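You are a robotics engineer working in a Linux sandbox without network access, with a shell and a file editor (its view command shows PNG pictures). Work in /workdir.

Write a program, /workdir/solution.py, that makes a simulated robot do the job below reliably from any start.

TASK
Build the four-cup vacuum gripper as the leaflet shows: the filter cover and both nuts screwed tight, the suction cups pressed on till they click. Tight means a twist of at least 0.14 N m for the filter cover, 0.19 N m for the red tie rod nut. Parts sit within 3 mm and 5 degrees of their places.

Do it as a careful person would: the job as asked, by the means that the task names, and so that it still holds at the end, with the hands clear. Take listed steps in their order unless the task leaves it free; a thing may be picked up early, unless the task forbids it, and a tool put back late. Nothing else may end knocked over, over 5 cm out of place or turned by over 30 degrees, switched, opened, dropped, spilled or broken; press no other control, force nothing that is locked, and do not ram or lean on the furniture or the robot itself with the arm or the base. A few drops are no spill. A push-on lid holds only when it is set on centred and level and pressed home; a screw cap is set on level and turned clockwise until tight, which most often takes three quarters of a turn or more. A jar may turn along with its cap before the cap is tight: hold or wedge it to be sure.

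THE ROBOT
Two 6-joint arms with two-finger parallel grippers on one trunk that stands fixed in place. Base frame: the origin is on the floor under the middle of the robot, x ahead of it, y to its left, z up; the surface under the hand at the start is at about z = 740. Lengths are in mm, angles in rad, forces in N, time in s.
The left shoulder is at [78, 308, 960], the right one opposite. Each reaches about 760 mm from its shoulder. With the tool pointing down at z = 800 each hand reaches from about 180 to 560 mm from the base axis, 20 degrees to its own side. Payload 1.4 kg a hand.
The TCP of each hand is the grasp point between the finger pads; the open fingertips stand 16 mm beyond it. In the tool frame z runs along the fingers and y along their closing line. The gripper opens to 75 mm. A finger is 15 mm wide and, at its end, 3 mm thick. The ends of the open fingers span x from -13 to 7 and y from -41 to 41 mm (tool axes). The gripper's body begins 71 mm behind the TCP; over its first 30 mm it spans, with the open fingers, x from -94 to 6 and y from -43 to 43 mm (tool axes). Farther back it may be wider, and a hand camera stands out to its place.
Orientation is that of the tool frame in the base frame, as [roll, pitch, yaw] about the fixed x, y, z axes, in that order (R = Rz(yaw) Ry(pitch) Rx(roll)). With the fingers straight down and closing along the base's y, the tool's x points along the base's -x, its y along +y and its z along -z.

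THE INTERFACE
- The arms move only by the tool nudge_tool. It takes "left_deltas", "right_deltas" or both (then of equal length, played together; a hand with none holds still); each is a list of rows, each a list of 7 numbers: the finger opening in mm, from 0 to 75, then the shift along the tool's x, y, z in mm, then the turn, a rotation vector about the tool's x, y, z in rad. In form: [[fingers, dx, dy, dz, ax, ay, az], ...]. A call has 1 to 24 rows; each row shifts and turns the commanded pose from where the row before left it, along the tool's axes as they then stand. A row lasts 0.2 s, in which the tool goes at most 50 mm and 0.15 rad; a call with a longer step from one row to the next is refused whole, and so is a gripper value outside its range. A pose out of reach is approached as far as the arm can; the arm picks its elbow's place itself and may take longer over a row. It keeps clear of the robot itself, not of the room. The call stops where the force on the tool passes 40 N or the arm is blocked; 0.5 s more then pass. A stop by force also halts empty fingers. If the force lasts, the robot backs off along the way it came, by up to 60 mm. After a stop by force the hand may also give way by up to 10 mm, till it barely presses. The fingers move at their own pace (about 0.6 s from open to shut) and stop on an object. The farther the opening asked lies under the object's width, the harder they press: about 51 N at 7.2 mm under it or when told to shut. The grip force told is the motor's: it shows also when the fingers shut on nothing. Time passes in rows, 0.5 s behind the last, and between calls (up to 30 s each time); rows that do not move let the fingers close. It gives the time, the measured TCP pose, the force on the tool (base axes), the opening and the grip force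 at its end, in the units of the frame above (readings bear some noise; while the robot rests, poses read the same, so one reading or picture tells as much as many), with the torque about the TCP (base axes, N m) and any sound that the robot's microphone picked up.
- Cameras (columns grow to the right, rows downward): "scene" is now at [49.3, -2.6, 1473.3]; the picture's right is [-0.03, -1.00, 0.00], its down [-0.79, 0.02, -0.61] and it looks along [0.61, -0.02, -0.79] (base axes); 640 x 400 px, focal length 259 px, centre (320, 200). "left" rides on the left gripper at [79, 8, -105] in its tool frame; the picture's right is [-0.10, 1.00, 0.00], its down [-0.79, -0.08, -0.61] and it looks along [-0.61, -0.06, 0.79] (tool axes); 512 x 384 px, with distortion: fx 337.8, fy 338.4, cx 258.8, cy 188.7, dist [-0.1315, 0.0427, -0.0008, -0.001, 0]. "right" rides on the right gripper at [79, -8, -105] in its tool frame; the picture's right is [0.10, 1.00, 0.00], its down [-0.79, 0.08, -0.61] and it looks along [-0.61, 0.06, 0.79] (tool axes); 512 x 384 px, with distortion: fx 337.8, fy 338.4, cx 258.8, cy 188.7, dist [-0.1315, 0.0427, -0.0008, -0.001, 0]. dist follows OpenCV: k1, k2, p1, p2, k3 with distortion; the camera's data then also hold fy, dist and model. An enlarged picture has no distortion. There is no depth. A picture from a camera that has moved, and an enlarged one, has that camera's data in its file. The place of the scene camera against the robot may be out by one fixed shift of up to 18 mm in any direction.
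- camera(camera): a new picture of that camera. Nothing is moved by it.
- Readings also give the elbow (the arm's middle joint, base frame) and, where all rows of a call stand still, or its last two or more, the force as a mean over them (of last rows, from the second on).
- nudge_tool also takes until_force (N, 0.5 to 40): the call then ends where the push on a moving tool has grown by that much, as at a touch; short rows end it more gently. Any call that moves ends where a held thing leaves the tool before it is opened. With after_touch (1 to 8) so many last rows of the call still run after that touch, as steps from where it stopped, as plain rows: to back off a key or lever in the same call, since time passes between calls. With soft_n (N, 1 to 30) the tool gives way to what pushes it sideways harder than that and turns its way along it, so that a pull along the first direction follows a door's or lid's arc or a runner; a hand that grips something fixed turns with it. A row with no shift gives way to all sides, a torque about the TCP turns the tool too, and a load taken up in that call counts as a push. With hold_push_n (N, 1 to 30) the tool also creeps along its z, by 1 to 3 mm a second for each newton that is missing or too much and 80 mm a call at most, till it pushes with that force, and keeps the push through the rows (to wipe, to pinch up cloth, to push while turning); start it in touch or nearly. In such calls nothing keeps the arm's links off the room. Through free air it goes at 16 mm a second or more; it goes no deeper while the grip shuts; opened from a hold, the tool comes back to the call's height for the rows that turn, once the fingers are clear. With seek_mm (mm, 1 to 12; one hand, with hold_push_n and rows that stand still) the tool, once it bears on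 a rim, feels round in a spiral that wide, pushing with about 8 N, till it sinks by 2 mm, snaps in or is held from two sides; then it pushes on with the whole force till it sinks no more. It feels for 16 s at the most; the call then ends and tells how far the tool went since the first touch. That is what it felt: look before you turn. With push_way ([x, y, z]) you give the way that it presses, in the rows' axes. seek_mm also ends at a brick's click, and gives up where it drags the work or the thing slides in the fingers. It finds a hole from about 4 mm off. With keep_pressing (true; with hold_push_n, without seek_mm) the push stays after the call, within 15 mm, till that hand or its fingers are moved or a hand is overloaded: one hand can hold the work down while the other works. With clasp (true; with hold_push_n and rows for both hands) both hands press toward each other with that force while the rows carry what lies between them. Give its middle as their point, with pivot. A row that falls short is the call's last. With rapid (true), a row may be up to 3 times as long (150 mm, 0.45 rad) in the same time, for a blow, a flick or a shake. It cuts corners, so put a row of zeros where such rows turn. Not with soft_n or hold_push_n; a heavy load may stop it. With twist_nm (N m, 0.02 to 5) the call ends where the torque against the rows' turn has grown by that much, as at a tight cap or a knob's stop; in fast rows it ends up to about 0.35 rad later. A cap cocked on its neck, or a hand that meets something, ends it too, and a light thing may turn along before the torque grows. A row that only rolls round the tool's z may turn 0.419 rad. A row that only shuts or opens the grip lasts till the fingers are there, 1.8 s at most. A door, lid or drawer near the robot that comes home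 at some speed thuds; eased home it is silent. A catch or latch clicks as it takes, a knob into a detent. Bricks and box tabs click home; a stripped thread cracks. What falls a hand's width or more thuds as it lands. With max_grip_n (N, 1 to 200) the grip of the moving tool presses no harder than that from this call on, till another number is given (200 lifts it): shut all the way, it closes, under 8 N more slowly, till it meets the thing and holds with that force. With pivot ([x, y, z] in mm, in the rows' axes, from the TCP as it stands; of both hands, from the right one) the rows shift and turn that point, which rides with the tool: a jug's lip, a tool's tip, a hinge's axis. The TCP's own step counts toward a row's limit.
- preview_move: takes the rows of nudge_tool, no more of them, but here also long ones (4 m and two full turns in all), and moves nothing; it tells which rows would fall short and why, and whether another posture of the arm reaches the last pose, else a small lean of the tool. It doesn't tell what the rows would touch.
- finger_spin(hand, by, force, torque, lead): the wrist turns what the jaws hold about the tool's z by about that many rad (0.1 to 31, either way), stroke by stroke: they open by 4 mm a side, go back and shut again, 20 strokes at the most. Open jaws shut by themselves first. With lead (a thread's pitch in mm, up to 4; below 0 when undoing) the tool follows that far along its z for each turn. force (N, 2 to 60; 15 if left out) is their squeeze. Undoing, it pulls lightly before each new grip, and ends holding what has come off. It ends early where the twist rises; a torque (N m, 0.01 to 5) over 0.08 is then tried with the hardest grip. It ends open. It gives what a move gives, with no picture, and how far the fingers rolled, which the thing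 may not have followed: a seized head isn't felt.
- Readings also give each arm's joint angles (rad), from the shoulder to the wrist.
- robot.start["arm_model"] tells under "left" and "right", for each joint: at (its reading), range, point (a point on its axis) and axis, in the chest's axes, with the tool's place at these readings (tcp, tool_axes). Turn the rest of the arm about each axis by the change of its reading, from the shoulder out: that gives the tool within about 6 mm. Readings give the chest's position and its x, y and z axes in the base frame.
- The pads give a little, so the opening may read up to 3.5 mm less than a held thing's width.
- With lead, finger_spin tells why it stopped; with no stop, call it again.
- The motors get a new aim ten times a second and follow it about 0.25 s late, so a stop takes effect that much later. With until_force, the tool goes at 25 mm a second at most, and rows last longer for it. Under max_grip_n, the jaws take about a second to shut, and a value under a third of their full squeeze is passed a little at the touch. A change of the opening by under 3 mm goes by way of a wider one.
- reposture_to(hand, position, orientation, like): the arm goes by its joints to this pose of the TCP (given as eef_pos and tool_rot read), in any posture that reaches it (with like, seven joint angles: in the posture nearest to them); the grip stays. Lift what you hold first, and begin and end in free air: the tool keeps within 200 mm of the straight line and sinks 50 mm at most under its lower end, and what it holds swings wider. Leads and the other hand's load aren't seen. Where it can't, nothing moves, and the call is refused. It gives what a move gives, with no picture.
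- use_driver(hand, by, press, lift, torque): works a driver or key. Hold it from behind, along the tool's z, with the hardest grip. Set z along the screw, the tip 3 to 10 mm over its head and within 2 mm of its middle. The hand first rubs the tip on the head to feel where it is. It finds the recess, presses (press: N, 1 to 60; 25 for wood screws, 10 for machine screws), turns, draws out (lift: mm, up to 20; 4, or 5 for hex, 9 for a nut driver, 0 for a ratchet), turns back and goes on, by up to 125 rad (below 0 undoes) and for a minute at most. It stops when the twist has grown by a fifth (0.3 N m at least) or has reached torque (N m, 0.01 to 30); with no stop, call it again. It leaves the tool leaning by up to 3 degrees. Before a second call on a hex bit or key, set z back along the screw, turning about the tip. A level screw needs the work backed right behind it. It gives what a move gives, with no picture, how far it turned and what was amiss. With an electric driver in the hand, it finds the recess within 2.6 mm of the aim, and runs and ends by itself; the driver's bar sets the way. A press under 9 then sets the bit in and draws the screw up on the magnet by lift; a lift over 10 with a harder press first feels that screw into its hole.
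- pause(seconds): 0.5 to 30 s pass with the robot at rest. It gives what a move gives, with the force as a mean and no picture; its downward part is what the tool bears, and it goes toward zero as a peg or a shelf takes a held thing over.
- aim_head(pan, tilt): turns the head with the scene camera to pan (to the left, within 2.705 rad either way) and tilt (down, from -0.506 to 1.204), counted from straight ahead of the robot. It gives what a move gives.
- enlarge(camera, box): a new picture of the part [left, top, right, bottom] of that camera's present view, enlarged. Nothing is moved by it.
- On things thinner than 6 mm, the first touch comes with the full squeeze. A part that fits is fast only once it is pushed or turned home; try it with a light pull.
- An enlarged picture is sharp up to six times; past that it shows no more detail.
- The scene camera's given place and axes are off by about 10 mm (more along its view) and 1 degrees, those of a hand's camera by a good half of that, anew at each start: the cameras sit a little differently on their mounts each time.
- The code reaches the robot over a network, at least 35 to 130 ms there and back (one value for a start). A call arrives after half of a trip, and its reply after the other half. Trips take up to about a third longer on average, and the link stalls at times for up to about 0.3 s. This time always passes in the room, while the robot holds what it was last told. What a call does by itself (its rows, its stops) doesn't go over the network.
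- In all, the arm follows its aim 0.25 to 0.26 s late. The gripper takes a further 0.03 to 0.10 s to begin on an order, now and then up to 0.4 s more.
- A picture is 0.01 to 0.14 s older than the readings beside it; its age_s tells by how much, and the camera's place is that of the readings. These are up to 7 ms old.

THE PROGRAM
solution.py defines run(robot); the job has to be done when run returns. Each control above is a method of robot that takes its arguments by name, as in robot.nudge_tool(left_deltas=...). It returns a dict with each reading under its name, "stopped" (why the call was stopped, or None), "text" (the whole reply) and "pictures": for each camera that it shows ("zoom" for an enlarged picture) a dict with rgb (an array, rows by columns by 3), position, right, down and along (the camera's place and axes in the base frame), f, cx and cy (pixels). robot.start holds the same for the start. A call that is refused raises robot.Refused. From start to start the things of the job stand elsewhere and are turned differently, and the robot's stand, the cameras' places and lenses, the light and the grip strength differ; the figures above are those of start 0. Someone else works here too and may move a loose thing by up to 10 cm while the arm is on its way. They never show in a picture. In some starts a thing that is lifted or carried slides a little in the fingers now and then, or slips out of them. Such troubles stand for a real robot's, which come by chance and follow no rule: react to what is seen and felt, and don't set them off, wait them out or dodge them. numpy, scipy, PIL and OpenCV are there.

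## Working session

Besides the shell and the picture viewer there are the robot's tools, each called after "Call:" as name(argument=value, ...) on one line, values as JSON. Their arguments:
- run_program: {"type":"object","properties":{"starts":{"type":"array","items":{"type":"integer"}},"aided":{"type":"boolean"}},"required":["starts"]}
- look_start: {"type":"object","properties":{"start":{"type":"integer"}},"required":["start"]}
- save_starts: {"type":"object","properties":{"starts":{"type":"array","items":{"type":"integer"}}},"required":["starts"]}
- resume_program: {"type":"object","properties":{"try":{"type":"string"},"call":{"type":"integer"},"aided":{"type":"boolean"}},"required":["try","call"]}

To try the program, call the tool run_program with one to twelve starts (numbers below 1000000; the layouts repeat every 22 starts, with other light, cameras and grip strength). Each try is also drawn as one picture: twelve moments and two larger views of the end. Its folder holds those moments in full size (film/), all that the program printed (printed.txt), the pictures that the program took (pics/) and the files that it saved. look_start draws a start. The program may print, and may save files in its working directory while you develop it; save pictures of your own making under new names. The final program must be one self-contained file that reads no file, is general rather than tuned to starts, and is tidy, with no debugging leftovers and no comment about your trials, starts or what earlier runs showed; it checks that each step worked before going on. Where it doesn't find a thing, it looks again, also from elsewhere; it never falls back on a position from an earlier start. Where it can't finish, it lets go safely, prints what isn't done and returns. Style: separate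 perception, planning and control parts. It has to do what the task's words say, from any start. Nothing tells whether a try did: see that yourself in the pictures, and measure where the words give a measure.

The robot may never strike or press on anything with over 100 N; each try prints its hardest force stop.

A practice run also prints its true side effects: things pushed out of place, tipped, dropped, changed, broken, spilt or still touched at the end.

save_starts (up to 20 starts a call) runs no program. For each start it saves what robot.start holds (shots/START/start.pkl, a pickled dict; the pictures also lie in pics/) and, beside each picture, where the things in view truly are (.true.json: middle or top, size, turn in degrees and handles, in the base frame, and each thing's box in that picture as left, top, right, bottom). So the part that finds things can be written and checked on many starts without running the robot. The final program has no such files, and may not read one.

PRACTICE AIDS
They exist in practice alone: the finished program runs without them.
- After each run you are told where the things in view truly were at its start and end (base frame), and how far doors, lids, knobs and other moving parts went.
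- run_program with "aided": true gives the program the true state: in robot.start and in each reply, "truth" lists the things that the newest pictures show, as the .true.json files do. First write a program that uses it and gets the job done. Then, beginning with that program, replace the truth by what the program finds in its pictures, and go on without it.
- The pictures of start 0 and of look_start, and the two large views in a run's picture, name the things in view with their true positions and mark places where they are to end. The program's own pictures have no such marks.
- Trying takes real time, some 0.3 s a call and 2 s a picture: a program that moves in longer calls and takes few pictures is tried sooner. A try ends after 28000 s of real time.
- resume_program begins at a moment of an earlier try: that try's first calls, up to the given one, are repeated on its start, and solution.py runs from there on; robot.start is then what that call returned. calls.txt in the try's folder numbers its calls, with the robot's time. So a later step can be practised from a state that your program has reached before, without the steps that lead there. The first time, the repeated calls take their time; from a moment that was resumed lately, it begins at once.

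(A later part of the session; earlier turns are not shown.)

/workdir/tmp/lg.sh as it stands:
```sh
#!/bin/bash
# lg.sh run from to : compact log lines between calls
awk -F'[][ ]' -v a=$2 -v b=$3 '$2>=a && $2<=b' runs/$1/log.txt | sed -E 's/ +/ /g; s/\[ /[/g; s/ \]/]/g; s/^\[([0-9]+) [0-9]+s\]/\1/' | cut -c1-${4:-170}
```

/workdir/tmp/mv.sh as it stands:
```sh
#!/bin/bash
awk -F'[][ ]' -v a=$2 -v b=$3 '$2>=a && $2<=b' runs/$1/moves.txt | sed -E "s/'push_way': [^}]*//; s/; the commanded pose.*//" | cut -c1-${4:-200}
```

```bash
cd /workdir && tmp/lg.sh 025_start30 1413 1505 200; tmp/mv.sh 025_start30 1425 1503 230
```

```text
1413 assembly 0.87 427 [-0.36 0.04 0.25] [-0.1 0.1 -0.2] TRUE[6. 0.8 -0.3] tilt0 yaw-64.0
1413 VERIFY suction cup -0.2 0.88 
1413 CHECKPOINT before suction cup 120.0
1413 PLAN suction cup [363.94 -183.73 760.49] l dir-60 lean24 sl24 op49 > l dir-90 lean24 sl24 op49 1.0 final
1417 sight suction cup 0.81 0.88 [1.19 0.81 1.32] [0.2 0.4 -0.] 
1418 again [-1.26 1.67 -4.76] [0.3 0.3 0.]
1419 again [0.36 -1.5 3.74] [-0.2 -0. 0.]
1422 at grip [1.37 -2.15 1.51] [-0.3 -0. 0.]
1425 load 0.82 [-0.92 0.05 -2.36] [-0.5 0.2 0.] at [-4.93 0.05 6.31] 30.8 
1427 assembly 0.64 907 [1.74 -0.76 0.66] [0.1 0.1 0.2] TRUE[4.3 1.7 -0.7] tilt0 yaw-64.0
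1429 assembly 0.67 767 [-0.67 -0.61 0.27] [0.1 0.1 -0.2] TRUE[5. 2.3 -0.3] tilt0 yaw-64.0
1430 load 0.8 [0.15 -0. -0.21] [-0.1 0. 0.] at [-4.78 0.05 6.1] 30.8 
1433 before [0. 0. 0.] [0.06 -0.31 2.94] [-0.1 0.1 -0.1]
1434 tap [0. -0.89 -0.1] [0.2 -0.1 0.3] [0.3, 0.4, 0.2] 
1435 seek [-0.2 -0.58 -4.09] [-0.6 -1.9 -0.1] [1.1, 0.0, 5.7] 
1436 press 8 [-0.52 -0.7 -4.19] [-0.5 -1.9 0.] [0.5, 0.8, 8.7] 30.8 
1437 press 12 [-0.82 -0.38 -4.56] [-0.7 -2. 0.3] [0.5, 0.2, 12.7] 30.8 
1438 press 16 [-1.12 0.43 -4.65] [-0.7 -2.1 0.4] [0.3, 0.8, 14.1] 30.8 
1441 assembly 0.64 806 [0.18 -0.18 0.35] [0.1 0.1 0.] TRUE[4.8 2.5 -0.3] tilt0 yaw-64.0
1442 load 0.8 [0.06 -0.01 -0.14] [0.1 1.1 -0.] at [-4.72 0.03 5.95] 30.8 
1445 before [0. 0. 0.] [0.61 -0.27 2.84] [0.1 0. -0.2]
1446 tap [0.49 -0.2 0.52] [-0.1 -0.3 -0.2] [0.4, 1.1, -0.3] 
1447 seek [0.54 2.2 -4.44] [-2.4 -1.5 0.1] [-1.4, -0.3, 5.0] 
1448 press 8 [0.44 2.29 -4.54] [-2.3 -1.6 -0.1] [-0.4, 0.4, 9.0] 30.8 
1449 press 12 [0.13 1.77 -4.75] [-2.1 -1.5 -0.3] [0.4, -0.5, 12.4] 30.8 
1450 press 16 [0.37 2.3 -5.36] [-2.4 -1.1 0.1] [-0.3, -0.1, 16.8] 30.8 
1453 assembly 0.66 802 [0.57 0.44 0.36] [0.1 0.1 0.1] TRUE[4.3 2.1 -0.4] tilt0 yaw-64.0
1454 load 0.81 [0.17 0.03 -0.25] [0. 2.5 -0.] at [-4.54 0.06 5.7] 30.8 
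1457 before [-1.5 0. 0.] [-1.67 -0.67 2.37] [-0.2 0.1 -0.]
1458 tap [-0.33 0.1 -0.61] [-0.1 0.3 -0.] [0.3, 0.1, 0.8] 
1459 seek [1.22 1.1 -4.37] [-2. -1.1 1.] [-0.8, 0.0, 5.7] 
1460 press 8 [1.14 0.99 -4.6] [-1.8 -0.9 0.6] [-0.7, 1.0, 7.9] 30.8 
1461 press 12 [1.04 1.4 -5.1] [-1.7 -1.1 0.4] [0.7, -1.1, 12.8] 30.8 
1462 press 16 [1.03 1.1 -5.8] [-1.7 -1.1 0.3] [0.8, 0.6, 15.6] 30.6 
1465 assembly 0.66 887 [-0.38 -0.11 0.59] [0.1 0. -0.1] TRUE[4.6 2.2 -0.6] tilt0 yaw-64.0
1466 load 0.58 [-0.31 -0.21 0.38] [1.3 0. -0.1] at [-4.85 -0.14 6.08] 30.6 
1468 again [-2.66 0.14 -3.18] [-0.1 0.5 -0.]
1470 before [1.5 0. 0.] [0.93 0.3 1.13] [0.1 0.4 0.1]
1471 tap [1. -0.32 0.3] [-0.2 -0.2 -0.1] [0.1, -0.3, 0.6] 
1472 seek [1.07 2.64 -5.58] [-3.6 0. -0.5] [-1.5, -1.3, 5.0] 
1473 press 8 [0.97 2.62 -5.78] [-3.5 0.2 -0.2] [-2.0, -0.6, 8.1] 30.6 
1474 press 12 [0.66 2.71 -6.08] [-3.4 0.2 -0.3] [-1.2, -2.2, 11.6] 30.6 
1475 press 16 [0.46 2.41 -6.29] [-3.5 0.3 -0.3] [-0.9, -1.7, 14.8] 30.6 
1478 assembly 0.68 816 [0.54 0.44 0.46] [0.1 0. 0.1] TRUE[4.1 1.8 -0.5] tilt0 yaw-64.0
1479 load 0.6 [0.13 0.06 -0.25] [0.7 1.5 -0.] at [-4.73 -0.09 5.83] 30.6 
1482 before [0. -1.75 0.] [0.61 -2.38 2.97] [0.1 -0.1 -0.1]
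1483 tap [-0.48 -0.27 -1.39] [0.2 0. 0.] [0.4, -0.3, -0.1] 
1484 seek [-12.1 0.09 -1.95] [0. 0.8 1.1] [-0.2, 0.4, 0.2] 
1485 press 8 [-27.61 9.52 -15.42] [3.2 5.2 1.4] [0.9, 0.8, -0.1] 30.6 
1486 press 12 [-35.7 13.01 -21.28] [4.1 6.5 1.6] [0.3, 0.5, -0.8] 30.6 
1487 press 16 [-41.39 16.89 -24.96] [5.1 7.8 1.7] [0.4, -0.5, 0.0] 30.6 
1490 assembly 0.05 835 [0.64 0.71 -0.07] [-0. 0. 0.4] TRUE[-180.5 -590. -759.9] tilt108 yaw102.0
1490 SETBACK the flange is not where it was
1493 load 0.26 [3.73 -0.24 0.76] [0.7 1.3 -0.] at [-1. -0.33 6.58] 30.6 
1493 put down 0.0
1494 again [0.74 -3.17 4.27] [-0.5 -0.2 -0.1]
1495 again [1.25 -2.66 3.88] [-0.5 -0.2 -0.1]
1497 again [-0.71 0.83 -5.01] [0.3 0.1 -0.2]
1503 sight suction cup 0.31 0.65 [-2.82 4.72 -0.27] [0.2 -0.5 -0.] 
1503 SETBACK the suction cup is not where it was
[1426 2450.1] nudge l 23  p [285.7, 236.2, 909.7] F [-0.2, 0.0, 0.3] T [0.03, 0.0, -0.01] w 30.8 16.6 
[1428 2452.7] nudge l 5  p [287.6, 236.0, 886.6] F [-1.0, 0.8, 0.4] T [0.0, 0.03, 0.01] w 30.8 15.9 
[1431 2455.7] nudge l 4  p [287.1, 235.3, 881.5] F [0.2, 0.4, 0.9] T [0.01, -0.02, 0.01] w 30.8 16.4 
[1432 2457.1] nudge l 4  p [286.6, 235.9, 878.6] F [-0.7, -0.5, 0.9] T [0.02, 0.03, 0.0] w 30.8 16.7 
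[1433 2458.4] nudge l 4  p [286.5, 235.5, 876.0] F [0.2, 0.2, 0.2] T [-0.01, 0.0, -0.02] w 30.8 16.4 
[1434 2460.4] nudge l 7  p [286.5, 234.9, 864.9] F [0.3, 0.4, 0.2] T [0.01, 0.04, -0.01] w 30.8 16.0 
[1435 2477.6] nudge l 2 {'hold_push_n': 5.0, 'seek_mm': 2.5, } p [286.4, 235.1, 860.8] F [-0.4, 1.06, 5.8] T [-0.02, -0.02, 0.02] w 30.8 16.6 ['the left tool went since the first touch: [-0.2, -0.3, -1.5]']
[1436 2478.9] nudge l 4  p [286.1, 235.0, 860.7] F [0.15, -0.02, 8.07] T [-0.05, 0.02, 0.03] w 30.8 16.4 
[1437 2480.3] nudge l 4  p [285.8, 235.3, 860.3] F [0.69, 0.62, 11.86] T [-0.11, 0.08, 0.02] w 30.8 16.4 
[1438 2481.7] nudge l 4  p [285.5, 236.1, 860.2] F [0.45, -0.12, 14.95] T [-0.1, 0.1, 0.0] w 30.8 16.6 
[1439 2483.7] nudge l 7  p [286.2, 235.6, 861.2] F [1.4, -0.1, 0.6] T [-0.01, -0.01, 0.01] w 30.8 16.5 
[1440 2485.6] nudge l 7  p [284.5, 235.4, 885.2] F [-0.2, 0.9, 0.1] T [-0.02, -0.02, -0.01] w 30.8 16.5 
[1443 2488.7] nudge l 4  p [286.3, 236.3, 883.1] F [-0.9, 0.2, -0.6] T [0.02, -0.01, 0.02] w 30.8 15.8 
[1444 2490.0] nudge l 4  p [287.3, 235.1, 879.0] F [0.0, -0.5, 1.1] T [0.01, 0.0, 0.0] w 30.8 16.8 
[1445 2491.4] nudge l 4  p [287.2, 235.2, 875.7] F [0.1, 0.8, 0.5] T [0.01, -0.01, 0.0] w 30.8 16.5 
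[1446 2493.4] nudge l 7  p [287.1, 235.2, 865.3] F [0.4, 1.1, -0.3] T [-0.01, 0.02, -0.01] w 30.8 16.4 
[1447 2510.7] nudge l 2 {'hold_push_n': 5.0, 'seek_mm': 2.5, } p [287.1, 237.3, 860.2] F [-0.29, 0.31, 5.75] T [-0.01, 0.01, 0.0] w 30.8 16.5 ['the left tool went since the first touch: [0.1, 0.6, -1.3]']
[1448 2512.1] nudge l 4  p [287.0, 237.4, 860.1] F [-0.96, -0.7, 8.98] T [-0.03, 0.02, -0.02] w 30.8 16.5 
[1449 2513.5] nudge l 4  p [286.7, 236.9, 859.9] F [0.42, -0.32, 12.76] T [-0.08, 0.07, -0.02] w 30.8 16.7 
[1450 2514.8] nudge l 4  p [286.9, 237.4, 859.3] F [-0.25, -0.28, 17.01] T [-0.07, 0.06, 0.0] w 30.8 16.9 
[1451 2516.8] nudge l 7  p [287.3, 236.1, 860.2] F [-1.1, 0.6, 2.3] T [0.0, 0.03, 0.02] w 30.8 16.5 
[1452 2518.8] nudge l 7  p [287.2, 238.4, 882.1] F [-1.0, 0.2, 0.4] T [-0.03, 0.0, -0.03] w 30.8 15.7 
[1455 2522.0] nudge l 4  p [286.4, 237.8, 883.1] F [-0.1, -0.4, -0.1] T [-0.01, -0.01, -0.03] w 30.8 16.6 
[1456 2523.4] nudge l 4  p [286.2, 235.3, 879.2] F [0.1, 1.0, 0.1] T [0.03, 0.01, -0.02] w 30.8 17.1 
[1457 2524.7] nudge l 4  p [285.1, 234.7, 874.7] F [0.3, 0.5, -0.4] T [0.04, 0.03, -0.01] w 30.8 15.9 
[1458 2526.7] nudge l 7  p [284.9, 235.4, 863.7] F [0.3, 0.1, 0.8] T [0.01, 0.02, -0.03] w 30.8 16.5 
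[1459 2543.9] nudge l 2 {'hold_push_n': 5.0, 'seek_mm': 2.5, } p [286.5, 236.2, 859.8] F [-0.23, 0.28, 5.71] T [-0.04, 0.02, -0.02] w 30.8 17.0 ['the left tool went since the first touch: [1.1, 1.2, -2.3]']
[1460 2545.2] nudge l 4  p [286.4, 236.1, 859.6] F [-0.47, -0.08, 7.83] T [-0.08, 0.06, 0.01] w 30.8 17.3 
[1461 2546.6] nudge l 4  p [286.3, 236.5, 859.1] F [-0.19, 0.56, 12.42] T [-0.05, 0.13, 0.01] w 30.8 16.9 
[1462 2548.0] nudge l 4  p [286.3, 236.2, 858.4] F [0.52, 0.38, 15.51] T [-0.1, 0.04, 0.01] w 30.6 16.1 
[1463 2549.9] nudge l 7  p [287.2, 235.1, 859.5] F [-1.1, 0.2, 0.1] T [-0.06, 0.01, -0.03] w 30.6 16.2 
[1464 2551.9] nudge l 7  p [286.9, 235.2, 883.3] F [0.2, -0.1, -1.3] T [-0.02, 0.01, 0.01] w 30.6 16.9 
[1467 2555.5] nudge l 4  p [287.5, 236.7, 882.7] F [0.6, -0.5, 0.0] T [0.01, 0.01, 0.0] w 30.6 16.0 
[1468 2556.8] nudge l 4  p [290.9, 235.7, 881.3] F [0.4, 0.4, -0.3] T [0.02, 0.02, -0.01] w 30.6 16.1 
[1469 2558.2] nudge l 4  p [288.9, 236.1, 877.6] F [0.1, 0.1, 0.2] T [0.0, -0.01, 0.0] w 30.6 16.8 
[1470 2559.6] nudge l 4  p [287.6, 236.1, 873.8] F [0.1, 0.2, 0.2] T [0.0, 0.01, -0.02] w 30.6 16.8 
[1471 2561.3] nudge l 6  p [289.2, 235.4, 864.9] F [0.1, -0.3, 0.6] T [0.03, -0.01, 0.01] w 30.6 16.0 
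[1472 2578.7] nudge l 2 {'hold_push_n': 5.0, 'seek_mm': 2.5, } p [289.0, 237.9, 859.0] F [-1.51, 0.19, 5.71] T [-0.06, 0.02, 0.02] w 30.6 16.4 ['the left tool went since the first touch: [0.0, 0.7, -1.4]']
[1473 2580.1] nudge l 4  p [288.9, 237.9, 858.8] F [-1.69, -1.36, 9.52] T [-0.02, 0.01, -0.01] w 30.6 16.5 
[1474 2581.5] nudge l 4  p [288.6, 238.0, 858.5] F [-0.75, -2.04, 11.89] T [0.0, -0.01, -0.04] w 30.6 15.9 
[1475 2582.8] nudge l 4  p [288.4, 237.7, 858.3] F [-0.59, -2.08, 14.46] T [-0.02, -0.02, -0.01] w 30.6 16.2 
[1476 2584.8] nudge l 7  p [289.1, 237.2, 858.9] F [-0.7, -1.2, 2.1] T [-0.04, 0.01, -0.02] w 30.6 16.1 
[1477 2586.8] nudge l 7  p [294.4, 241.2, 883.7] F [0.2, 0.4, -0.5] T [-0.03, -0.01, 0.03] w 30.6 16.0 
[1480 2590.4] nudge l 4  p [289.1, 235.8, 883.1] F [1.0, 0.2, -0.3] T [0.02, 0.0, -0.01] w 30.6 16.4 
[1481 2591.7] nudge l 4  p [287.6, 235.0, 878.4] F [0.0, 0.5, 0.1] T [0.05, 0.03, 0.02] w 30.6 15.9 
[1482 2593.1] nudge l 4  p [287.7, 233.5, 875.1] F [0.2, 0.5, -0.1] T [-0.01, 0.03, 0.02] w 30.6 16.3 
[1483 2595.1] nudge l 7  p [286.6, 233.8, 862.7] F [0.4, -0.3, -0.1] T [-0.02, 0.02, 0.0] w 30.6 15.8 
[1484 2608.7] nudge l 2 {'hold_push_n': 5.0, 'seek_mm': 2.5, } p [275.0, 234.2, 862.0] F [-0.69, 0.99, 5.61] T [-0.06, -0.04, -0.05] w 30.6 16.5 ['the left tool went since the first touch: [-10.9, 1.1, 0.6]', 'the right forearm le
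[1485 2610.1] nudge l 4  p [259.1, 243.7, 848.8] F [0.9, 0.8, -0.1] T [0.01, -0.01, 0.0] w 30.6 16.1 ['heard: thud, thud, thud, thud', 'stops so far: 1, the hardest at 58 N']
[1486 2611.4] nudge l 4  p [250.9, 247.2, 843.0] F [0.73, -0.04, 0.53] T [-0.01, -0.02, 0.0] w 30.6 16.1 ['stops so far: 1, the hardest at 58 N']
[1487 2612.8] nudge l 4  p [245.1, 251.1, 839.4] F [0.23, -0.1, 0.4] T [0.0, -0.02, -0.01] w 30.6 16.1 ['stops so far: 1, the hardest at 58 N']
[1488 2615.0] nudge l 8  p [239.4, 253.4, 836.5] F [-0.6, 0.1, -0.7] T [0.0, -0.04, 0.02] w 30.6 15.7 ['stops so far: 1, the hardest at 58 N']
[1489 2617.9] nudge l 12  p [238.1, 253.8, 883.9] F [0.3, -0.5, -0.4] T [-0.03, 0.0, -0.01] w 30.6 16.0 ['stops so far: 1, the hardest at 58 N']
[1491 2620.0] nudge l 1  p [238.2, 253.8, 884.0] F [0.26, 0.12, -0.56] T [0.03, -0.01, 0.02] w 30.6 16.5 ['stops so far: 1, the hardest at 58 N']
[1492 2625.6] nudge l 21  p [301.7, -37.9, 797.5] F [-0.4, -0.6, -0.3] T [0.0, 0.0, -0.01] w 30.6 16.7 ['stops so far: 1, the hardest at 58 N']
[1494 2629.1] nudge l 5  p [298.6, -33.5, 771.5] F [0.1, -0.1, 0.3] T [0.02, 0.02, 0.01] w 30.4 16.5 ['stops so far: 1, the hardest at 58 N']
[1495 2630.5] nudge l 4  p [298.1, -34.0, 771.9] F [0.0, 0.8, -1.2] T [-0.02, -0.01, -0.02] w 30.4 17.1 ['stops so far: 1, the hardest at 58 N']
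[1496 2631.8] nudge l 4  p [298.5, -35.5, 774.2] F [0.3, 0.5, -1.4] T [0.01, 0.01, 0.01] w 30.4 16.8 ['stops so far: 1, the hardest at 58 N']
[1497 2633.2] nudge l 4  p [300.1, -37.5, 774.8] F [0.4, 0.6, 0.6] T [0.02, -0.03, 0.02] w 30.4 16.8 ['stops so far: 1, the hardest at 58 N']
[1498 2634.6] nudge l 4  p [300.2, -38.5, 772.6] F [0.0, 0.4, 0.0] T [0.02, -0.04, 0.0] w 30.4 16.7 ['stops so far: 1, the hardest at 58 N']
[1499 2636.0] nudge l 4  p [300.3, -38.4, 764.2] F [-0.3, 0.0, 2.5] T [0.07, 0.03, 0.05] w 30.4 16.7 ['stops so far: 1, the hardest at 58 N']
[1500 2637.3] nudge l 4  p [300.5, -38.4, 764.2] F [-1.0, 0.5, 1.0] T [0.01, 0.04, 0.01] w 30.4 16.6 ['stops so far: 1, the hardest at 58 N']
[1501 2638.3] nudge l 1  p [300.3, -38.5, 764.2] F [-0.34, 0.2, 0.27] T [0.0, 0.0, 0.01] w 48.5 0.0 ['stops so far: 1, the hardest at 58 N']
[1502 2640.1] nudge l 6  p [298.7, -36.0, 797.6] F [1.0, 0.1, 0.0] T [-0.07, 0.04, 0.01] w 48.5 0.2 ['stops so far: 1, the hardest at 58 N']
```

```bash
cd /workdir && grep "^\[1484 " runs/025_start30/moves.txt | cut -c150-900; ./py -c "
import cv2,numpy as np
ims=[cv2.imread('runs/025_start30/'+f) for f in ['v1430_load.jpg','v1441_assembly.jpg','v1478_assembly.jpg','v1413_verify.jpg']]
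ims=[cv2.resize(i,(700,525)) for i in ims]
cv2.imwrite('tmp/a.png',np.vstack([np.hstack(ims[:2]),np.hstack(ims[2:])]))"; grep -h "leans\|forearm\|upper arm\|elbow" runs/025_*/moves.txt runs/022_*/moves.txt | sed -E 's/.*\[(.the.*)/\1/' | cut -c1-250 | sort | uniq -c | sort -rn | head
```

```text
234.2, 862.0] F [-0.69, 0.99, 5.61] T [-0.06, -0.04, -0.05] w 30.6 16.5 ['the left tool went since the first touch: [-10.9, 1.1, 0.6]', 'the right forearm leant on something, up to 16 N', 'heard: thud, thud, thud', 'stops so far: 1, the hardest at 58 N', 'stopped in row 2 (left hand): the force on the tool passed its limit at 58 N (the readings are from after the stop); the commanded pose is now the measured one']
      1 'the left tool went since the first touch: [-10.9, 1.1, 0.6]', 'the right forearm leant on something, up to 16 N', 'heard: thud, thud, thud', 'stops so far: 1, the hardest at 58 N', 'stopped in row 2 (left hand): the force on the tool passed its limi
```

View /workdir/tmp/a.png

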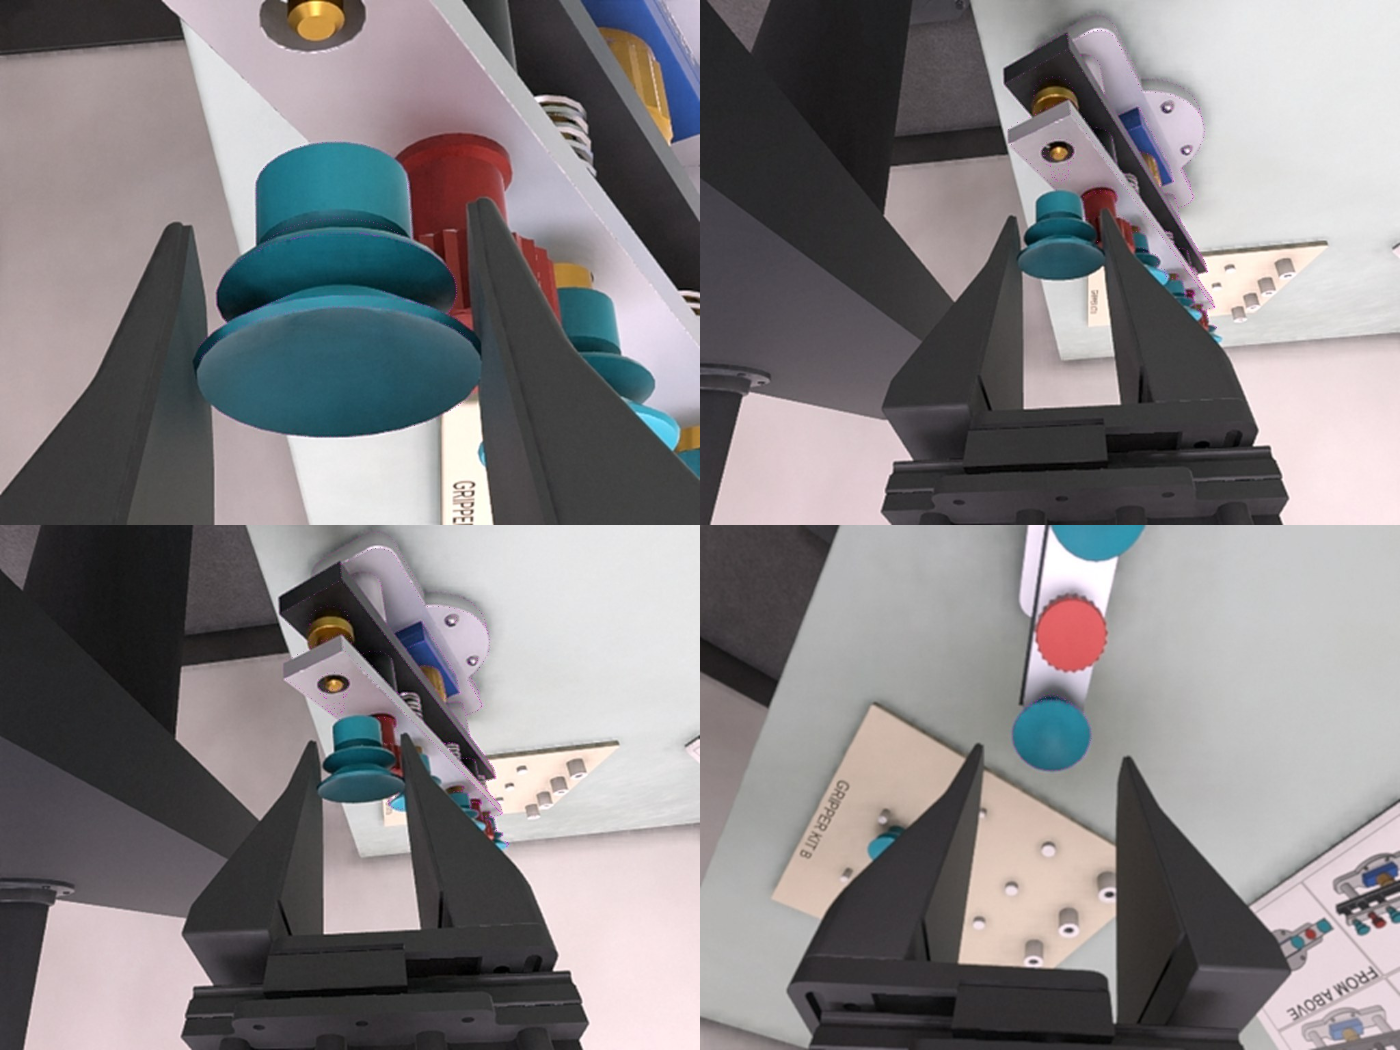

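```bash
cd /workdir && tmp/lg.sh 025_start30 540 629 150; echo ....; tmp/lg.sh 025_start30 699 755 150
```

```text
540 assembly 0.73 623 [-0.02 0.02 0.02] [0. 0.1 -0.1] TRUE[5.4 1.7 -0.] tilt0 yaw-64.0
540 VERIFY spring -0.1 0.75 TRUE[5.7 1.5 0.] tilt0 yaw-13.0
540 CHECKPOINT before spring 120.0
540 PLAN spring [274.61 -174.4 748.69] r dir0 lean0 sl89 op34 > r dir90 lean6 sl96 op34 3.4 stop
542 sight spring 0.48 0.38 [-0.09 -1.17 -0.58] [-0. -0.8 3.2] TRUE[8.5 2. 0.7] tilt90 yaw-86.0
545 at grip [-0.97 -0.4 -0.2] [-0.1 0.1 0.1]
548 load 0.5 [-3.84 -0.15 -0.] [0. -0. -0.] at [-4.46 -0.15 9.1] 16.7 TRUE[3.5 0.6 1.1] tilt89 yaw-78.0
550 load 0.51 [-0.14 0.01 0.03] [0. -0.1 -0.] at [-4.6 -0.14 9.13] 16.7 TRUE[6.1 -2.8 -0.4] tilt95 yaw-46.0
550 put down 0.0
557 sight spring 0.48 0.36 [2.01 -3.62 0.06] [1.2 -0. -2.3] TRUE[5. 1.7 0.] tilt90 yaw-1.0
557 PLAN spring [481.03 -42.74 748.98] l dir-92 lean48 sl-41 op34 > l dir75 lean-36 sl-36 op34 1.9 stop
560 sight spring 0.66 0.36 [0.02 -1.74 0.22] [0.1 -0. 2.9] TRUE[5.5 3.5 -0.2] tilt90 yaw-1.0
563 at grip [0.57 -0.82 -1.11] [0. 0.1 0.2]
566 load 0.63 [-0.2 0.12 -0.02] [-0. -0. -0.] at [1.35 0.12 11.24] 16.8 TRUE[5.2 3.9 -1.3] tilt90 yaw0.0
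569 load 0.6 [0.02 -0.06 -0.02] [-0. -0. -0.] at [1.37 0.06 11.22] 16.8 TRUE[5. 2. -0.3] tilt174 yaw94.0
569 put down 0.8886210461553219
576 sight spring 0.7 0.53 [0.31 0.21 -0.] [-0.1 0.2 -0.] TRUE[5.3 1.1 0.] tilt180 yaw93.0
576 PLAN spring [456.75 124.93 750.] l dir0 lean0 sl0 op34 > l dir75 lean0 sl0 op34 0.0 final
578 sight spring 0.65 0.37 [0.61 -1.07 0.01] [-0.4 -0.2 0.2] TRUE[4.7 2.1 -0.] tilt180 yaw93.0
581 at grip [-0.13 0.28 -0.32] [0.1 0.2 0.3]
584 load 0.46 [1.48 0.27 -0.] [-0. -0. 0.] at [-0.03 0.27 7.73] 16.8 TRUE[6.3 0.8 -0.7] tilt179 yaw94.0
586 assembly 0.77 505 [0.63 0.73 0.87] [0. 0.2 -0.2] TRUE[4.7 1. -0.9] tilt0 yaw-64.0
588 assembly 0.75 483 [0.31 0.51 0.88] [0. 0.2 0.1] TRUE[4.3 0.4 -0.9] tilt0 yaw-64.0
589 load 0.51 [0.04 0.07 -0.02] [-0. -0. 0.] at [0.01 0.35 7.71] 16.8 TRUE[4.3 1.2 -1.7] tilt179 yaw169.0
592 before [0. 0. 0.] [-0.1 -0.07 1.61] [-0. -0.4 0.]
593 TAP 0 [0. 0. 0.] [0.49 -0.35 -0.09] [-0.3 -0.5 -0.1] [-0.4, 1.2, 10.2]
596 TAP 1 [-1. 0.5 0.] [2.12 0.65 -0.24] [0. -0.4 0.] [-1.7, 1.0, 8.5]
599 TAP 2 [-1. 0.5 0.] [1.79 1.25 -0.08] [0.2 -0.8 0.] [-1.2, 1.1, 9.9]
602 TAP 3 [-1. 0.5 0.] [2.48 0.44 0.21] [0.1 -0.8 0.] [-0.6, 0.9, 6.4]
605 TAP 4 [-1. 0.5 0.] [3.18 0.24 0.2] [0.1 -0.8 0.1] [-0.2, 1.4, 5.9]
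608 TAP 5 [-1. 0.5 0.] [1.88 -0.35 0.22] [-0.3 -0.7 -0.4] [-0.1, 0.9, 6.0]
611 TAP 6 [-1. 0.5 0.] [1.39 -0.25 0.42] [-0.3 -0.6 -0.3] [-0.4, 0.3, 5.8]
614 TAP 7 [-1. 0.5 0.] [1.37 -0.29 -0.01] [0.1 -0.6 -0.2] [-0.3, 0.7, 6.3]
619 assembly 0.77 481 [0.26 -0.36 0.76] [0.1 0.3 0.1] TRUE[4. 0.9 -0.8] tilt0 yaw-64.0
620 load 0.56 [-1.87 0.01 0.] [-0. -0. -0.] at [-1.86 0.36 7.72] 16.8 TRUE[3.6 -0.7 -1.1] tilt180 yaw169.0
623 before [0. 0. 0.] [-0.78 0.37 1.71] [0.2 0.1 0.2]
624 TAP 0 [0. 0. 0.] [-0.49 -0.19 -7.78] [0.2 0.1 0.] [0.1, -0.2, 3.2]
625 SHORT spring 0.0 [-0.17 0.85 -0.36] [0. -0. 0.1] [0.2, -0.1, 2.2]
629 assembly 0.75 552 [-0.28 -0.61 0.31] [-0. 0.2 -0.1] TRUE[4.3 1.4 -0.3] tilt0 yaw-64.0
629 VERIFY spring 0.1 0.77 TRUE[3.9 0.5 -0.5] tilt180 yaw169.0
629 CHECKPOINT before plunger -40.0
629 PLAN plunger [361.12 -46.18 770.24] l dir-135 lean0 sl0 op37 > l dir60 lean0 sl0 op37 0.0 final
....
699 assembly 0.74 670 [-0.15 -0.45 0.65] [-0.1 0. -0.] TRUE[4.9 1.7 -0.7] tilt0 yaw-64.0
699 VERIFY plunger 0.7 0.76 TRUE[6.4 1.6 -1.4] tilt0 yaw87.0
699 CHECKPOINT before plunger 120.0
699 PLAN plunger [628.15 -311.26 770.22] r dir0 lean30 sl30 op37 > r dir90 lean30 sl30 op31 1.5 final
701 sight plunger 0.8 0.6 [0.88 1.19 0.05] [0. 0.2 -0.] TRUE[5.9 4.1 -0.3] tilt0 yaw41.0
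702 again [3.75 0.35 6.29] [-0.1 -0.7 0.2]
704 again [-0.71 -0.7 -5.95] [0.1 0.3 -0.3]
705 again [-1.3 -0.9 -4.6] [0.1 0.6 0.1]
707 at grip [0. -0.29 1.43] [0. -0.3 0.1]
710 load 0.85 [0.49 0.09 -0.9] [0.2 -0.4 -0.] at [-0.34 0.09 7.14] 18.5 TRUE[6.5 4.5 -0.7] tilt1 yaw41.0
713 assembly 0.8 589 [0.92 1.11 0.66] [0. 0.2 0.2] TRUE[3.8 0.8 -0.7] tilt0 yaw-64.0
715 assembly 0.75 548 [0.21 -0.13 0.33] [0. 0.2 0.1] TRUE[3.6 0.9 -0.3] tilt0 yaw-64.0
716 load 0.87 [-0.11 0.02 0.18] [-0.1 -0.1 0.] at [-0.45 0.11 7.32] 18.5 TRUE[3.3 0.2 -1.6] tilt0 yaw132.0
719 before [0. 0. 0.] [1.31 0.65 2.61] [0.2 -0.2 -0.1]
720 tap [2.01 1.66 2.04] [0.8 -0.4 -0.1] [0.2, -0.4, 1.6]
721 seek [3.85 2.31 -0.04] [3.3 -0. 0.5] [-1.6, -3.4, 4.9] 
724 assembly 0.75 966 [0.15 1.17 1.18] [-0.1 0.1 -0.5] TRUE[3.6 -0.4 -1.2] tilt0 yaw-64.0
725 load 0.87 [0.09 -0.02 -0.11] [-0.2 1.3 0.] at [-0.36 0.09 7.21] 18.5 TRUE[3.7 -0. -2.1] tilt2 yaw132.0
726 again [-7.07 -7.91 -8.55] [-1.9 1.4 0.1]
727 again [-4. -1.97 0.6] [-0.6 0.8 0.3]
730 before [0. 0. 0.] [-0.44 1.26 5.42] [0.2 0.3 0.1]
731 tap [-2.17 -0.05 -5.24] [0. 0.2 0.2] [1.8, 4.4, -0.4]
732 SHORT plunger 0.0 [-2.01 -0.81 -4.43] [0. 0.1 0.1] [0.7, 0.6, 0.1]
736 assembly 0.57 1187 [-1.13 0.38 0.83] [0. 0.1 0.4] TRUE[4.7 -0.7 -0.8] tilt0 yaw-64.0
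736 VERIFY plunger 12.3 0.19 TRUE[4.4 -1.5 -13.5] tilt0 yaw131.0
740 TAKE BACK 18.5 18.5
743 assembly 0.6 508 [0.27 -1.05 0.19] [0.1 0.1 -0.2] TRUE[4.4 0.4 -0.2] tilt0 yaw-64.0
745 assembly 0.67 848 [0.24 -0.55 0.35] [-0. 0.1 -0.] TRUE[4.1 0.9 -0.3] tilt0 yaw-64.0
746 load 0.89 [2.6 0. 3.08] [0.1 -0.5 -0.] at [2.24 0.09 10.29] 18.5 TRUE[3.7 -0.1 -1.7] tilt0 yaw131.0
749 before [0. 0. 0.] [-0.21 0.36 2.04] [-0. 0.1 0.1]
750 tap [-0.17 0.38 -7.38] [0.1 0.1 0.1] [-0.2, 0.3, 0.6]
751 SHORT plunger 0.0 [-0.32 -0.25 -3.19] [-0.3 0.3 0.] [-0.5, 0.8, -1.2]
755 assembly 0.53 749 [-0.13 0.19 0.3] [-0. 0.1 0.1] TRUE[4.3 0.7 -0.3] tilt0 yaw-64.0
755 VERIFY plunger -1.4 0.22 TRUE[3.8 -0.2 -12.9] tilt0 yaw131.0
755 CHECKPOINT before keeper bar 0.0
755 PLAN keeper bar [618.63 393.02 750.2] l dir1 lean21 sl24 op45 > l dir-64 lean24 sl24 op45 1.2 final
```

```bash
cd /workdir && grep -n "SETBACK\|TAKE BACK\|CHECKPOINT\|VERIFY \(spring\|plunger\)" runs/025_start31/log.txt | cut -c1-150 | sed -n '8,48p'
```

```text
152:[385 659s] CHECKPOINT before spring -40.0
164:[408 693s] VERIFY spring 0.2 0.8 TRUE[ 0.5  5.9 -0.4] tilt0 yaw27.0
165:[408 693s] CHECKPOINT before spring 40.0
177:[430 725s] VERIFY spring 0.4 0.75 TRUE[0.1 5.6 0. ] tilt0 yaw-42.0
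178:[430 725s] CHECKPOINT before spring -120.0
197:[472 794s] VERIFY spring 1.8 0.74 TRUE[ 0.6  4.8 -0.1] tilt0 yaw-42.0
198:[472 794s] CHECKPOINT before spring 120.0
218:[529 873s] VERIFY spring 0.8 0.84 TRUE[ 1.2  5.4 -0.2] tilt0 yaw-76.0
219:[529 873s] CHECKPOINT before plunger -40.0
231:[553 913s] VERIFY plunger 0.3 0.72 TRUE[-1.4  4.  -0.3] tilt0 yaw-52.0
232:[553 913s] CHECKPOINT before plunger 40.0
244:[576 949s] VERIFY plunger 1.0 0.83 TRUE[-0.5  5.2 -0.6] tilt0 yaw2.0
245:[576 949s] CHECKPOINT before plunger -120.0
287:[653 1078s] SETBACK the plunger does not go into its place
303:[702 1146s] VERIFY plunger -0.0 0.39 TRUE[  0.2   5.8 -12.4] tilt0 yaw99.0
305:[707 1153s] TAKE BACK 18.5 18.5
309:[713 1160s] SETBACK the plunger does not lie in the fingers as it should
325:[761 1219s] VERIFY plunger 14.8 0.39 TRUE[ -0.    6.1 -12.9] tilt0 yaw-6.0
327:[766 1227s] TAKE BACK 18.5 18.5
335:[781 1247s] VERIFY plunger -0.2 0.38 TRUE[  0.7   6.8 -12.2] tilt0 yaw-5.0
336:[781 1247s] CHECKPOINT before plunger 120.0
349:[805 1302s] VERIFY plunger -0.0 0.85 TRUE[ 0.9  5.4 -1.1] tilt0 yaw136.0
350:[805 1302s] CHECKPOINT before keeper bar 0.0
378:[899 1496s] SETBACK the flange is not where it was
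396:[947 1561s] CHECKPOINT before nut -80.0
410:[975 1609s] CHECKPOINT screw nut left
466:[1103 1899s] CHECKPOINT before nut 80.0
487:[1150 1978s] CHECKPOINT screw nut right
543:[1277 2292s] CHECKPOINT before suction cup -40.0
556:[1299 2326s] CHECKPOINT before suction cup 40.0
569:[1321 2358s] CHECKPOINT before suction cup -120.0
623:[1405 2582s] SETBACK the suction cup does not go into its place
683:[1515 2830s] SETBACK the suction cup does not go into its place
702:[1570 2927s] SETBACK the suction cup is not where it was
```

```bash
cd /workdir && tmp/lg.sh 025_start31 577 702 150; tmp/mv.sh 025_start31 583 603 170; tmp/mv.sh 025_start30 716 733 170
```

```text
578 sight plunger 0.44 0.53 [1.43 5.42 0.51] [0.1 0.1 0.] TRUE[-9.4 5.2 7.2] tilt0 yaw-157.0
581 at grip [0.87 0.53 1.51] [-0.1 -0.3 0.1]
584 load 0.37 [-3.43 0.15 0.69] [0.5 2. -0.] at [-6.98 0.15 8.58] 17.6 TRUE[-12.5 6.3 6.2] tilt1 yaw-157.0
586 assembly 0.71 428 [-1.6 0.16 0.45] [0.1 -0. -0.6] TRUE[0.7 4.7 -0.4] tilt0 yaw-117.0
588 assembly 0.77 806 [1.16 -0.62 0.31] [0.1 0.1 0.6] TRUE[-0.5 5.3 -0.3] tilt0 yaw-117.0
589 load 0.48 [-1.63 0.08 -0.52] [0.1 -0.8 -0.] at [-8.62 0.23 8.06] 17.6 TRUE[-10.4 -4.5 5.] tilt2 yaw-112.0
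592 before [0. 0. 0.] [0.25 -0.34 1.93] [0.2 0.1 -0.3]
593 tap [-0.01 -0.2 -5.89] [-0. 0.2 -0.2] [0.4, -0.2, 0.4]
595 SHORT plunger 0.0 [-1.84 -1.75 5.02] [-0.7 0.1 0.2] [-0.8, -0.4, 9.9]
598 assembly 0.8 700 [-0.78 1.3 0.49] [0. 0. -0.2] TRUE[0.3 3.9 -0.5] tilt0 yaw-117.0
599 load 0.44 [-0.15 -0.02 -0.09] [-0. -0.9 0.] at [-8.77 0.21 7.97] 17.6 TRUE[-9.9 -5. 4.9] tilt1 yaw-111.0
600 again [-1.36 -0.41 -6.17] [-0.2 0.4 -0.3]
603 before [0. 0. 0.] [-0.26 -0.31 1.52] [0.1 0. -0.1]
604 tap [-0.02 -0.88 -5.07] [0.1 0. -0.1] [2.0, 2.6, -0.4]
606 SHORT plunger 0.0 [-1.04 -2.12 4.88] [-0.8 0.3 0.1] [-1.5, -1.2, 8.7]
609 assembly 0.75 677 [0. 0.19 0.54] [0.1 -0. 0.] TRUE[0.3 3.8 -0.5] tilt0 yaw-117.0
610 load 0.42 [-0.05 -0.05 -0.23] [0.2 -0.3 -0.] at [-8.81 0.16 7.75] 17.6 TRUE[-8.7 -5. 5.] tilt2 yaw-112.0
613 again [-0.35 -0.62 -3.96] [-0.3 0.3 -0.1]
614 before [-1.5 0. 0.] [-0.64 0.39 5.07] [0.5 -0.3 0.1]
615 tap [-0.47 -0.17 -4.5] [0. 0.2 -0.3] [-0.4, -0.4, 0.0]
617 SHORT plunger 0.0 [2. 2.65 4.72] [0.8 -0.8 0.3] [0.0, 0.0, 9.3]
620 assembly 0.74 935 [0.35 -0.31 0.49] [0.1 -0. 0.] TRUE[-0. 4.1 -0.5] tilt0 yaw-117.0
621 load 0.5 [-2.52 0.22 -0.95] [-0.2 -1.7 -0.] at [-11.33 0.38 6.8] 17.6 TRUE[-10.4 -6.8 2.9] tilt0 yaw-111.0
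622 again [0.74 -2.05 -8.3] [-0.6 0.6 -0.2]
625 before [1.5 0. 0.] [1.39 -0.08 1.42] [-0. 0.1 -0.2]
626 tap [-0.15 -1.48 -7.55] [-0.1 -0. 0.3] [0.5, 0.1, -0.7]
628 SHORT plunger 0.0 [-0.06 -1.05 6.7] [0. -0.3 0.] [0.2, -0.8, 8.3]
631 assembly 0.72 668 [0.58 -0.11 0.41] [0.1 -0. -0.1] TRUE[-0.6 4.2 -0.4] tilt0 yaw-117.0
632 load 0.46 [0.1 0.07 -0.2] [0.1 -0.3 -0.] at [-11.23 0.45 6.59] 17.6 TRUE[-11.2 -6.4 3.6] tilt2 yaw-112.0
635 before [0. -1.75 0.] [0.22 -1.64 3.94] [0. -0.1 0.]
636 tap [1.31 1.01 -2.11] [0.5 -0.5 -0.] [-0.4, -0.3, -0.3]
637 seek [3.93 2.7 -12.65] [4.4 -3.3 0.6] [-0.7, 0.3, 6.3] 
639 SHORT plunger 0.0 [5.65 4.18 6.92] [0.8 -0.3 -0.1] [-1.3, -2.0, 7.8]
642 assembly 0.62 759 [0.5 -0.72 0.3] [0.1 0. 0.] TRUE[-0.1 4.9 -0.3] tilt0 yaw-117.0
643 load 0.46 [-0.07 -0.02 -0.07] [0. 0.1 -0.] at [-11.3 0.43 6.52] 17.6 TRUE[-11.7 -5.6 3.] tilt1 yaw-112.0
644 again [-2.59 1.72 -4.94] [-0.4 0.4 0.3]
645 again [-0.98 0.38 -5.72] [-0.3 0.4 0.2]
648 before [0. 1.75 0.] [-0.62 1.49 1.32] [-0.2 0.1 0.1]
649 tap [-0.12 1.37 -4.38] [0.1 -0. 0.2] [-0.6, 0.1, -0.3]
651 SHORT plunger 0.0 [1.26 1.53 6.74] [0.3 -0.7 -0.1] [-1.2, -1.2, 8.7]
653 SETBACK the plunger does not go into its place
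656 load 0.45 [-0.05 0.01 0.07] [-0.1 0.3 0.] at [-11.35 0.45 6.59] 17.6 TRUE[-13. -3.5 3.5] tilt1 yaw-127.0
656 put down 0.0
663 sight plunger 0.86 0.63 [-13.91 -8.13 0.18] [0. 0.1 0.] TRUE[-0.3 5.3 -0.4] tilt0 yaw-126.0
678 SURVEY missing [] TRUE[0.2 4.5 -0.] tilt0 yaw-117.0
678 PLAN plunger [460.27 -46.31 770.43] l dir-150 lean-6 sl-6 op37 > l dir75 lean-6 sl-6 op37 0.3 final
681 sight plunger 0.78 0.62 [-0.73 -0.03 -0.16] [-0.1 -0.1 0.] TRUE[0.5 5.3 -0.3] tilt0 yaw-126.0
684 at grip [-0.15 -0.05 -2.27] [0. 0.1 -0.1]
687 load 0.72 [0.29 -0.07 -2.4] [-2.3 -0.2 -0.] at [-1.29 -0.07 6.53] 18.5 TRUE[-0.1 5.5 -1.] tilt1 yaw-126.0
690 assembly 0.67 312 [0.69 1. -0.03] [0. 0. 0.1] TRUE[-0.5 3.5 0.] tilt0 yaw-117.0
692 assembly 0.67 401 [0.16 -0.26 -0.2] [-0. 0. 0.1] TRUE[-0.7 3.8 0.2] tilt0 yaw-117.0
693 load 0.84 [0.13 -0. -0.22] [0.2 -0.1 0.] at [-1.16 -0.07 6.31] 18.5 TRUE[-0.7 4.5 -0.9] tilt0 yaw99.0
696 before [0. 0. 0.] [-1.03 0.84 2.16] [-0.1 -0.2 -0.4]
697 tap [-0.45 -0.52 -5.83] [-0.1 -0.2 -0.] [-0.4, -0.5, 0.0]
698 SHORT plunger 0.0 [-0.95 -0.16 -3.15] [0.2 0.6 -0.1] [-0.1, 0.0, -0.3]
702 assembly 0.61 513 [-1. -0.58 -0.08] [0. 0. -0.] TRUE[0.4 4.4 0.1] tilt0 yaw-117.0
702 VERIFY plunger -0.0 0.39 TRUE[0.2 5.8 -12.4] tilt0 yaw99.0
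[583 963.0] nudge r 7  p [637.6, -245.4, 808.8] F [0.1, 0.4, -0.7] T [0.0, -0.03, 0.02] w 17.6 41.1 
[585 968.2] nudge r 19  p [416.0, 144.1, 882.5] F [0.6, 0.8, 0.2] T [0.02, -0.01, -0.01] w 17.6 40.7 
[587 970.1] nudge r 5  p [412.1, 139.9, 863.9] F [0.4, 1.5, 0.5] T [0.0, -0.04, -0.01] w 17.6 40.9 
[590 973.2] nudge r 4  p [412.1, 139.4, 862.0] F [1.0, 1.3, -0.5] T [-0.04, 0.03, -0.01] w 17.6 41.3 
[591 974.6] nudge r 4  p [412.0, 140.9, 858.1] F [-0.3, 0.6, -0.3] T [-0.02, 0.01, -0.01] w 17.6 40.6 
[592 975.9] nudge r 4  p [411.6, 139.5, 851.2] F [-0.5, 0.2, -0.5] T [0.0, 0.03, -0.03] w 17.6 40.9 
[593 977.5] nudge r 5  p [411.3, 139.7, 843.4] F [0.4, -0.2, 0.4] T [0.0, -0.03, -0.03] w 17.6 40.7 
[594 978.9] nudge r 4  p [409.4, 138.8, 835.5] F [0.5, -0.6, 4.2] T [-0.06, 0.07, -0.02] w 17.6 41.1 
[595 980.3] nudge r 4  p [409.4, 138.2, 834.1] F [-1.05, -1.14, 10.09] T [-0.02, 0.03, -0.02] w 17.6 41.0 
[596 981.7] nudge r 4  p [410.1, 139.0, 836.0] F [-3.5, -2.9, -0.2] T [0.02, 0.01, -0.02] w 17.6 41.5 
[597 983.6] nudge r 7  p [408.5, 137.5, 851.5] F [0.2, -0.3, -0.3] T [0.01, -0.01, 0.02] w 17.6 41.2 
[600 986.7] nudge r 4  p [412.2, 141.3, 864.6] F [-0.8, 0.2, -0.6] T [-0.02, -0.02, -0.01] w 17.6 41.0 
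[601 988.1] nudge r 4  p [411.7, 140.9, 861.0] F [-0.2, 0.9, -1.1] T [0.02, -0.04, -0.01] w 17.6 41.0 
[602 989.5] nudge r 4  p [410.4, 141.7, 857.9] F [0.1, -0.3, -1.2] T [0.0, 0.0, -0.04] w 17.6 40.6 
[603 990.8] nudge r 4  p [410.5, 140.7, 851.0] F [0.3, 0.3, -0.3] T [0.0, 0.0, -0.03] w 17.6 40.7 
[717 1169.9] nudge r 4  p [277.5, 238.5, 870.2] F [0.1, 0.3, 0.2] T [-0.04, 0.0, 0.02] w 18.5 45.2 
[718 1171.2] nudge r 4  p [277.6, 237.6, 867.5] F [-1.2, -3.3, -1.0] T [0.0, -0.02, -0.02] w 18.5 45.2 
[719 1172.6] nudge r 4  p [277.9, 238.9, 865.2] F [0.9, 1.1, 0.6] T [0.04, 0.01, -0.01] w 18.5 44.8 
[720 1174.4] nudge r 6  p [278.6, 239.9, 864.8] F [0.2, -0.4, 1.6] T [-0.03, -0.03, -0.01] w 18.5 44.5 
[721 1191.5] nudge r 2 {'hold_push_n': 5.0, 'seek_mm': 3.0, } p [280.5, 240.4, 863.2] F [-0.69, -1.79, 5.05] T [-0.07, 0.02, -0.01] w 18.5 45.3 ['the right tool went sinc
[722 1192.9] nudge r 4  p [280.8, 240.8, 865.1] F [-1.36, -2.46, 2.15] T [-0.11, 0.08, 0.0] w 18.5 44.8 
[723 1194.3] nudge r 4  p [280.5, 240.8, 868.9] F [0.0, -1.0, -0.9] T [-0.04, -0.02, -0.01] w 18.5 44.9 
[726 1196.8] nudge r 4  p [284.7, 247.7, 881.4] F [-0.6, -1.9, -0.3] T [0.02, 0.0, 0.01] w 18.5 45.1 
[727 1198.8] nudge r 7  p [281.6, 241.9, 871.9] F [-1.1, -3.6, -1.0] T [0.02, 0.0, -0.01] w 18.5 44.7 
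[728 1200.1] nudge r 4  p [279.5, 241.1, 875.6] F [-0.2, -1.0, -0.8] T [0.02, -0.01, -0.03] w 18.5 44.7 
[729 1201.5] nudge r 4  p [276.8, 239.4, 866.9] F [0.5, -0.6, -1.2] T [-0.01, 0.02, 0.02] w 18.5 45.1 ['heard: thud, thud, thud, thud']
[730 1202.9] nudge r 4  p [277.1, 241.2, 868.8] F [0.2, 0.3, 0.1] T [-0.01, 0.04, 0.0] w 18.5 44.7 
[731 1204.8] nudge r 7  p [275.3, 240.0, 858.1] F [1.8, 4.4, -0.4] T [0.0, 0.0, 0.03] w 18.5 45.3 
[732 1206.2] nudge r 4  p [275.4, 239.4, 838.7] F [0.7, 0.6, 0.1] T [-0.01, 0.02, -0.02] w 18.5 45.0 
[733 1207.6] nudge r 4  p [275.9, 239.6, 834.9] F [0.3, 1.0, 0.4] T [0.0, 0.0, 0.02] w 18.5 44.6 
```

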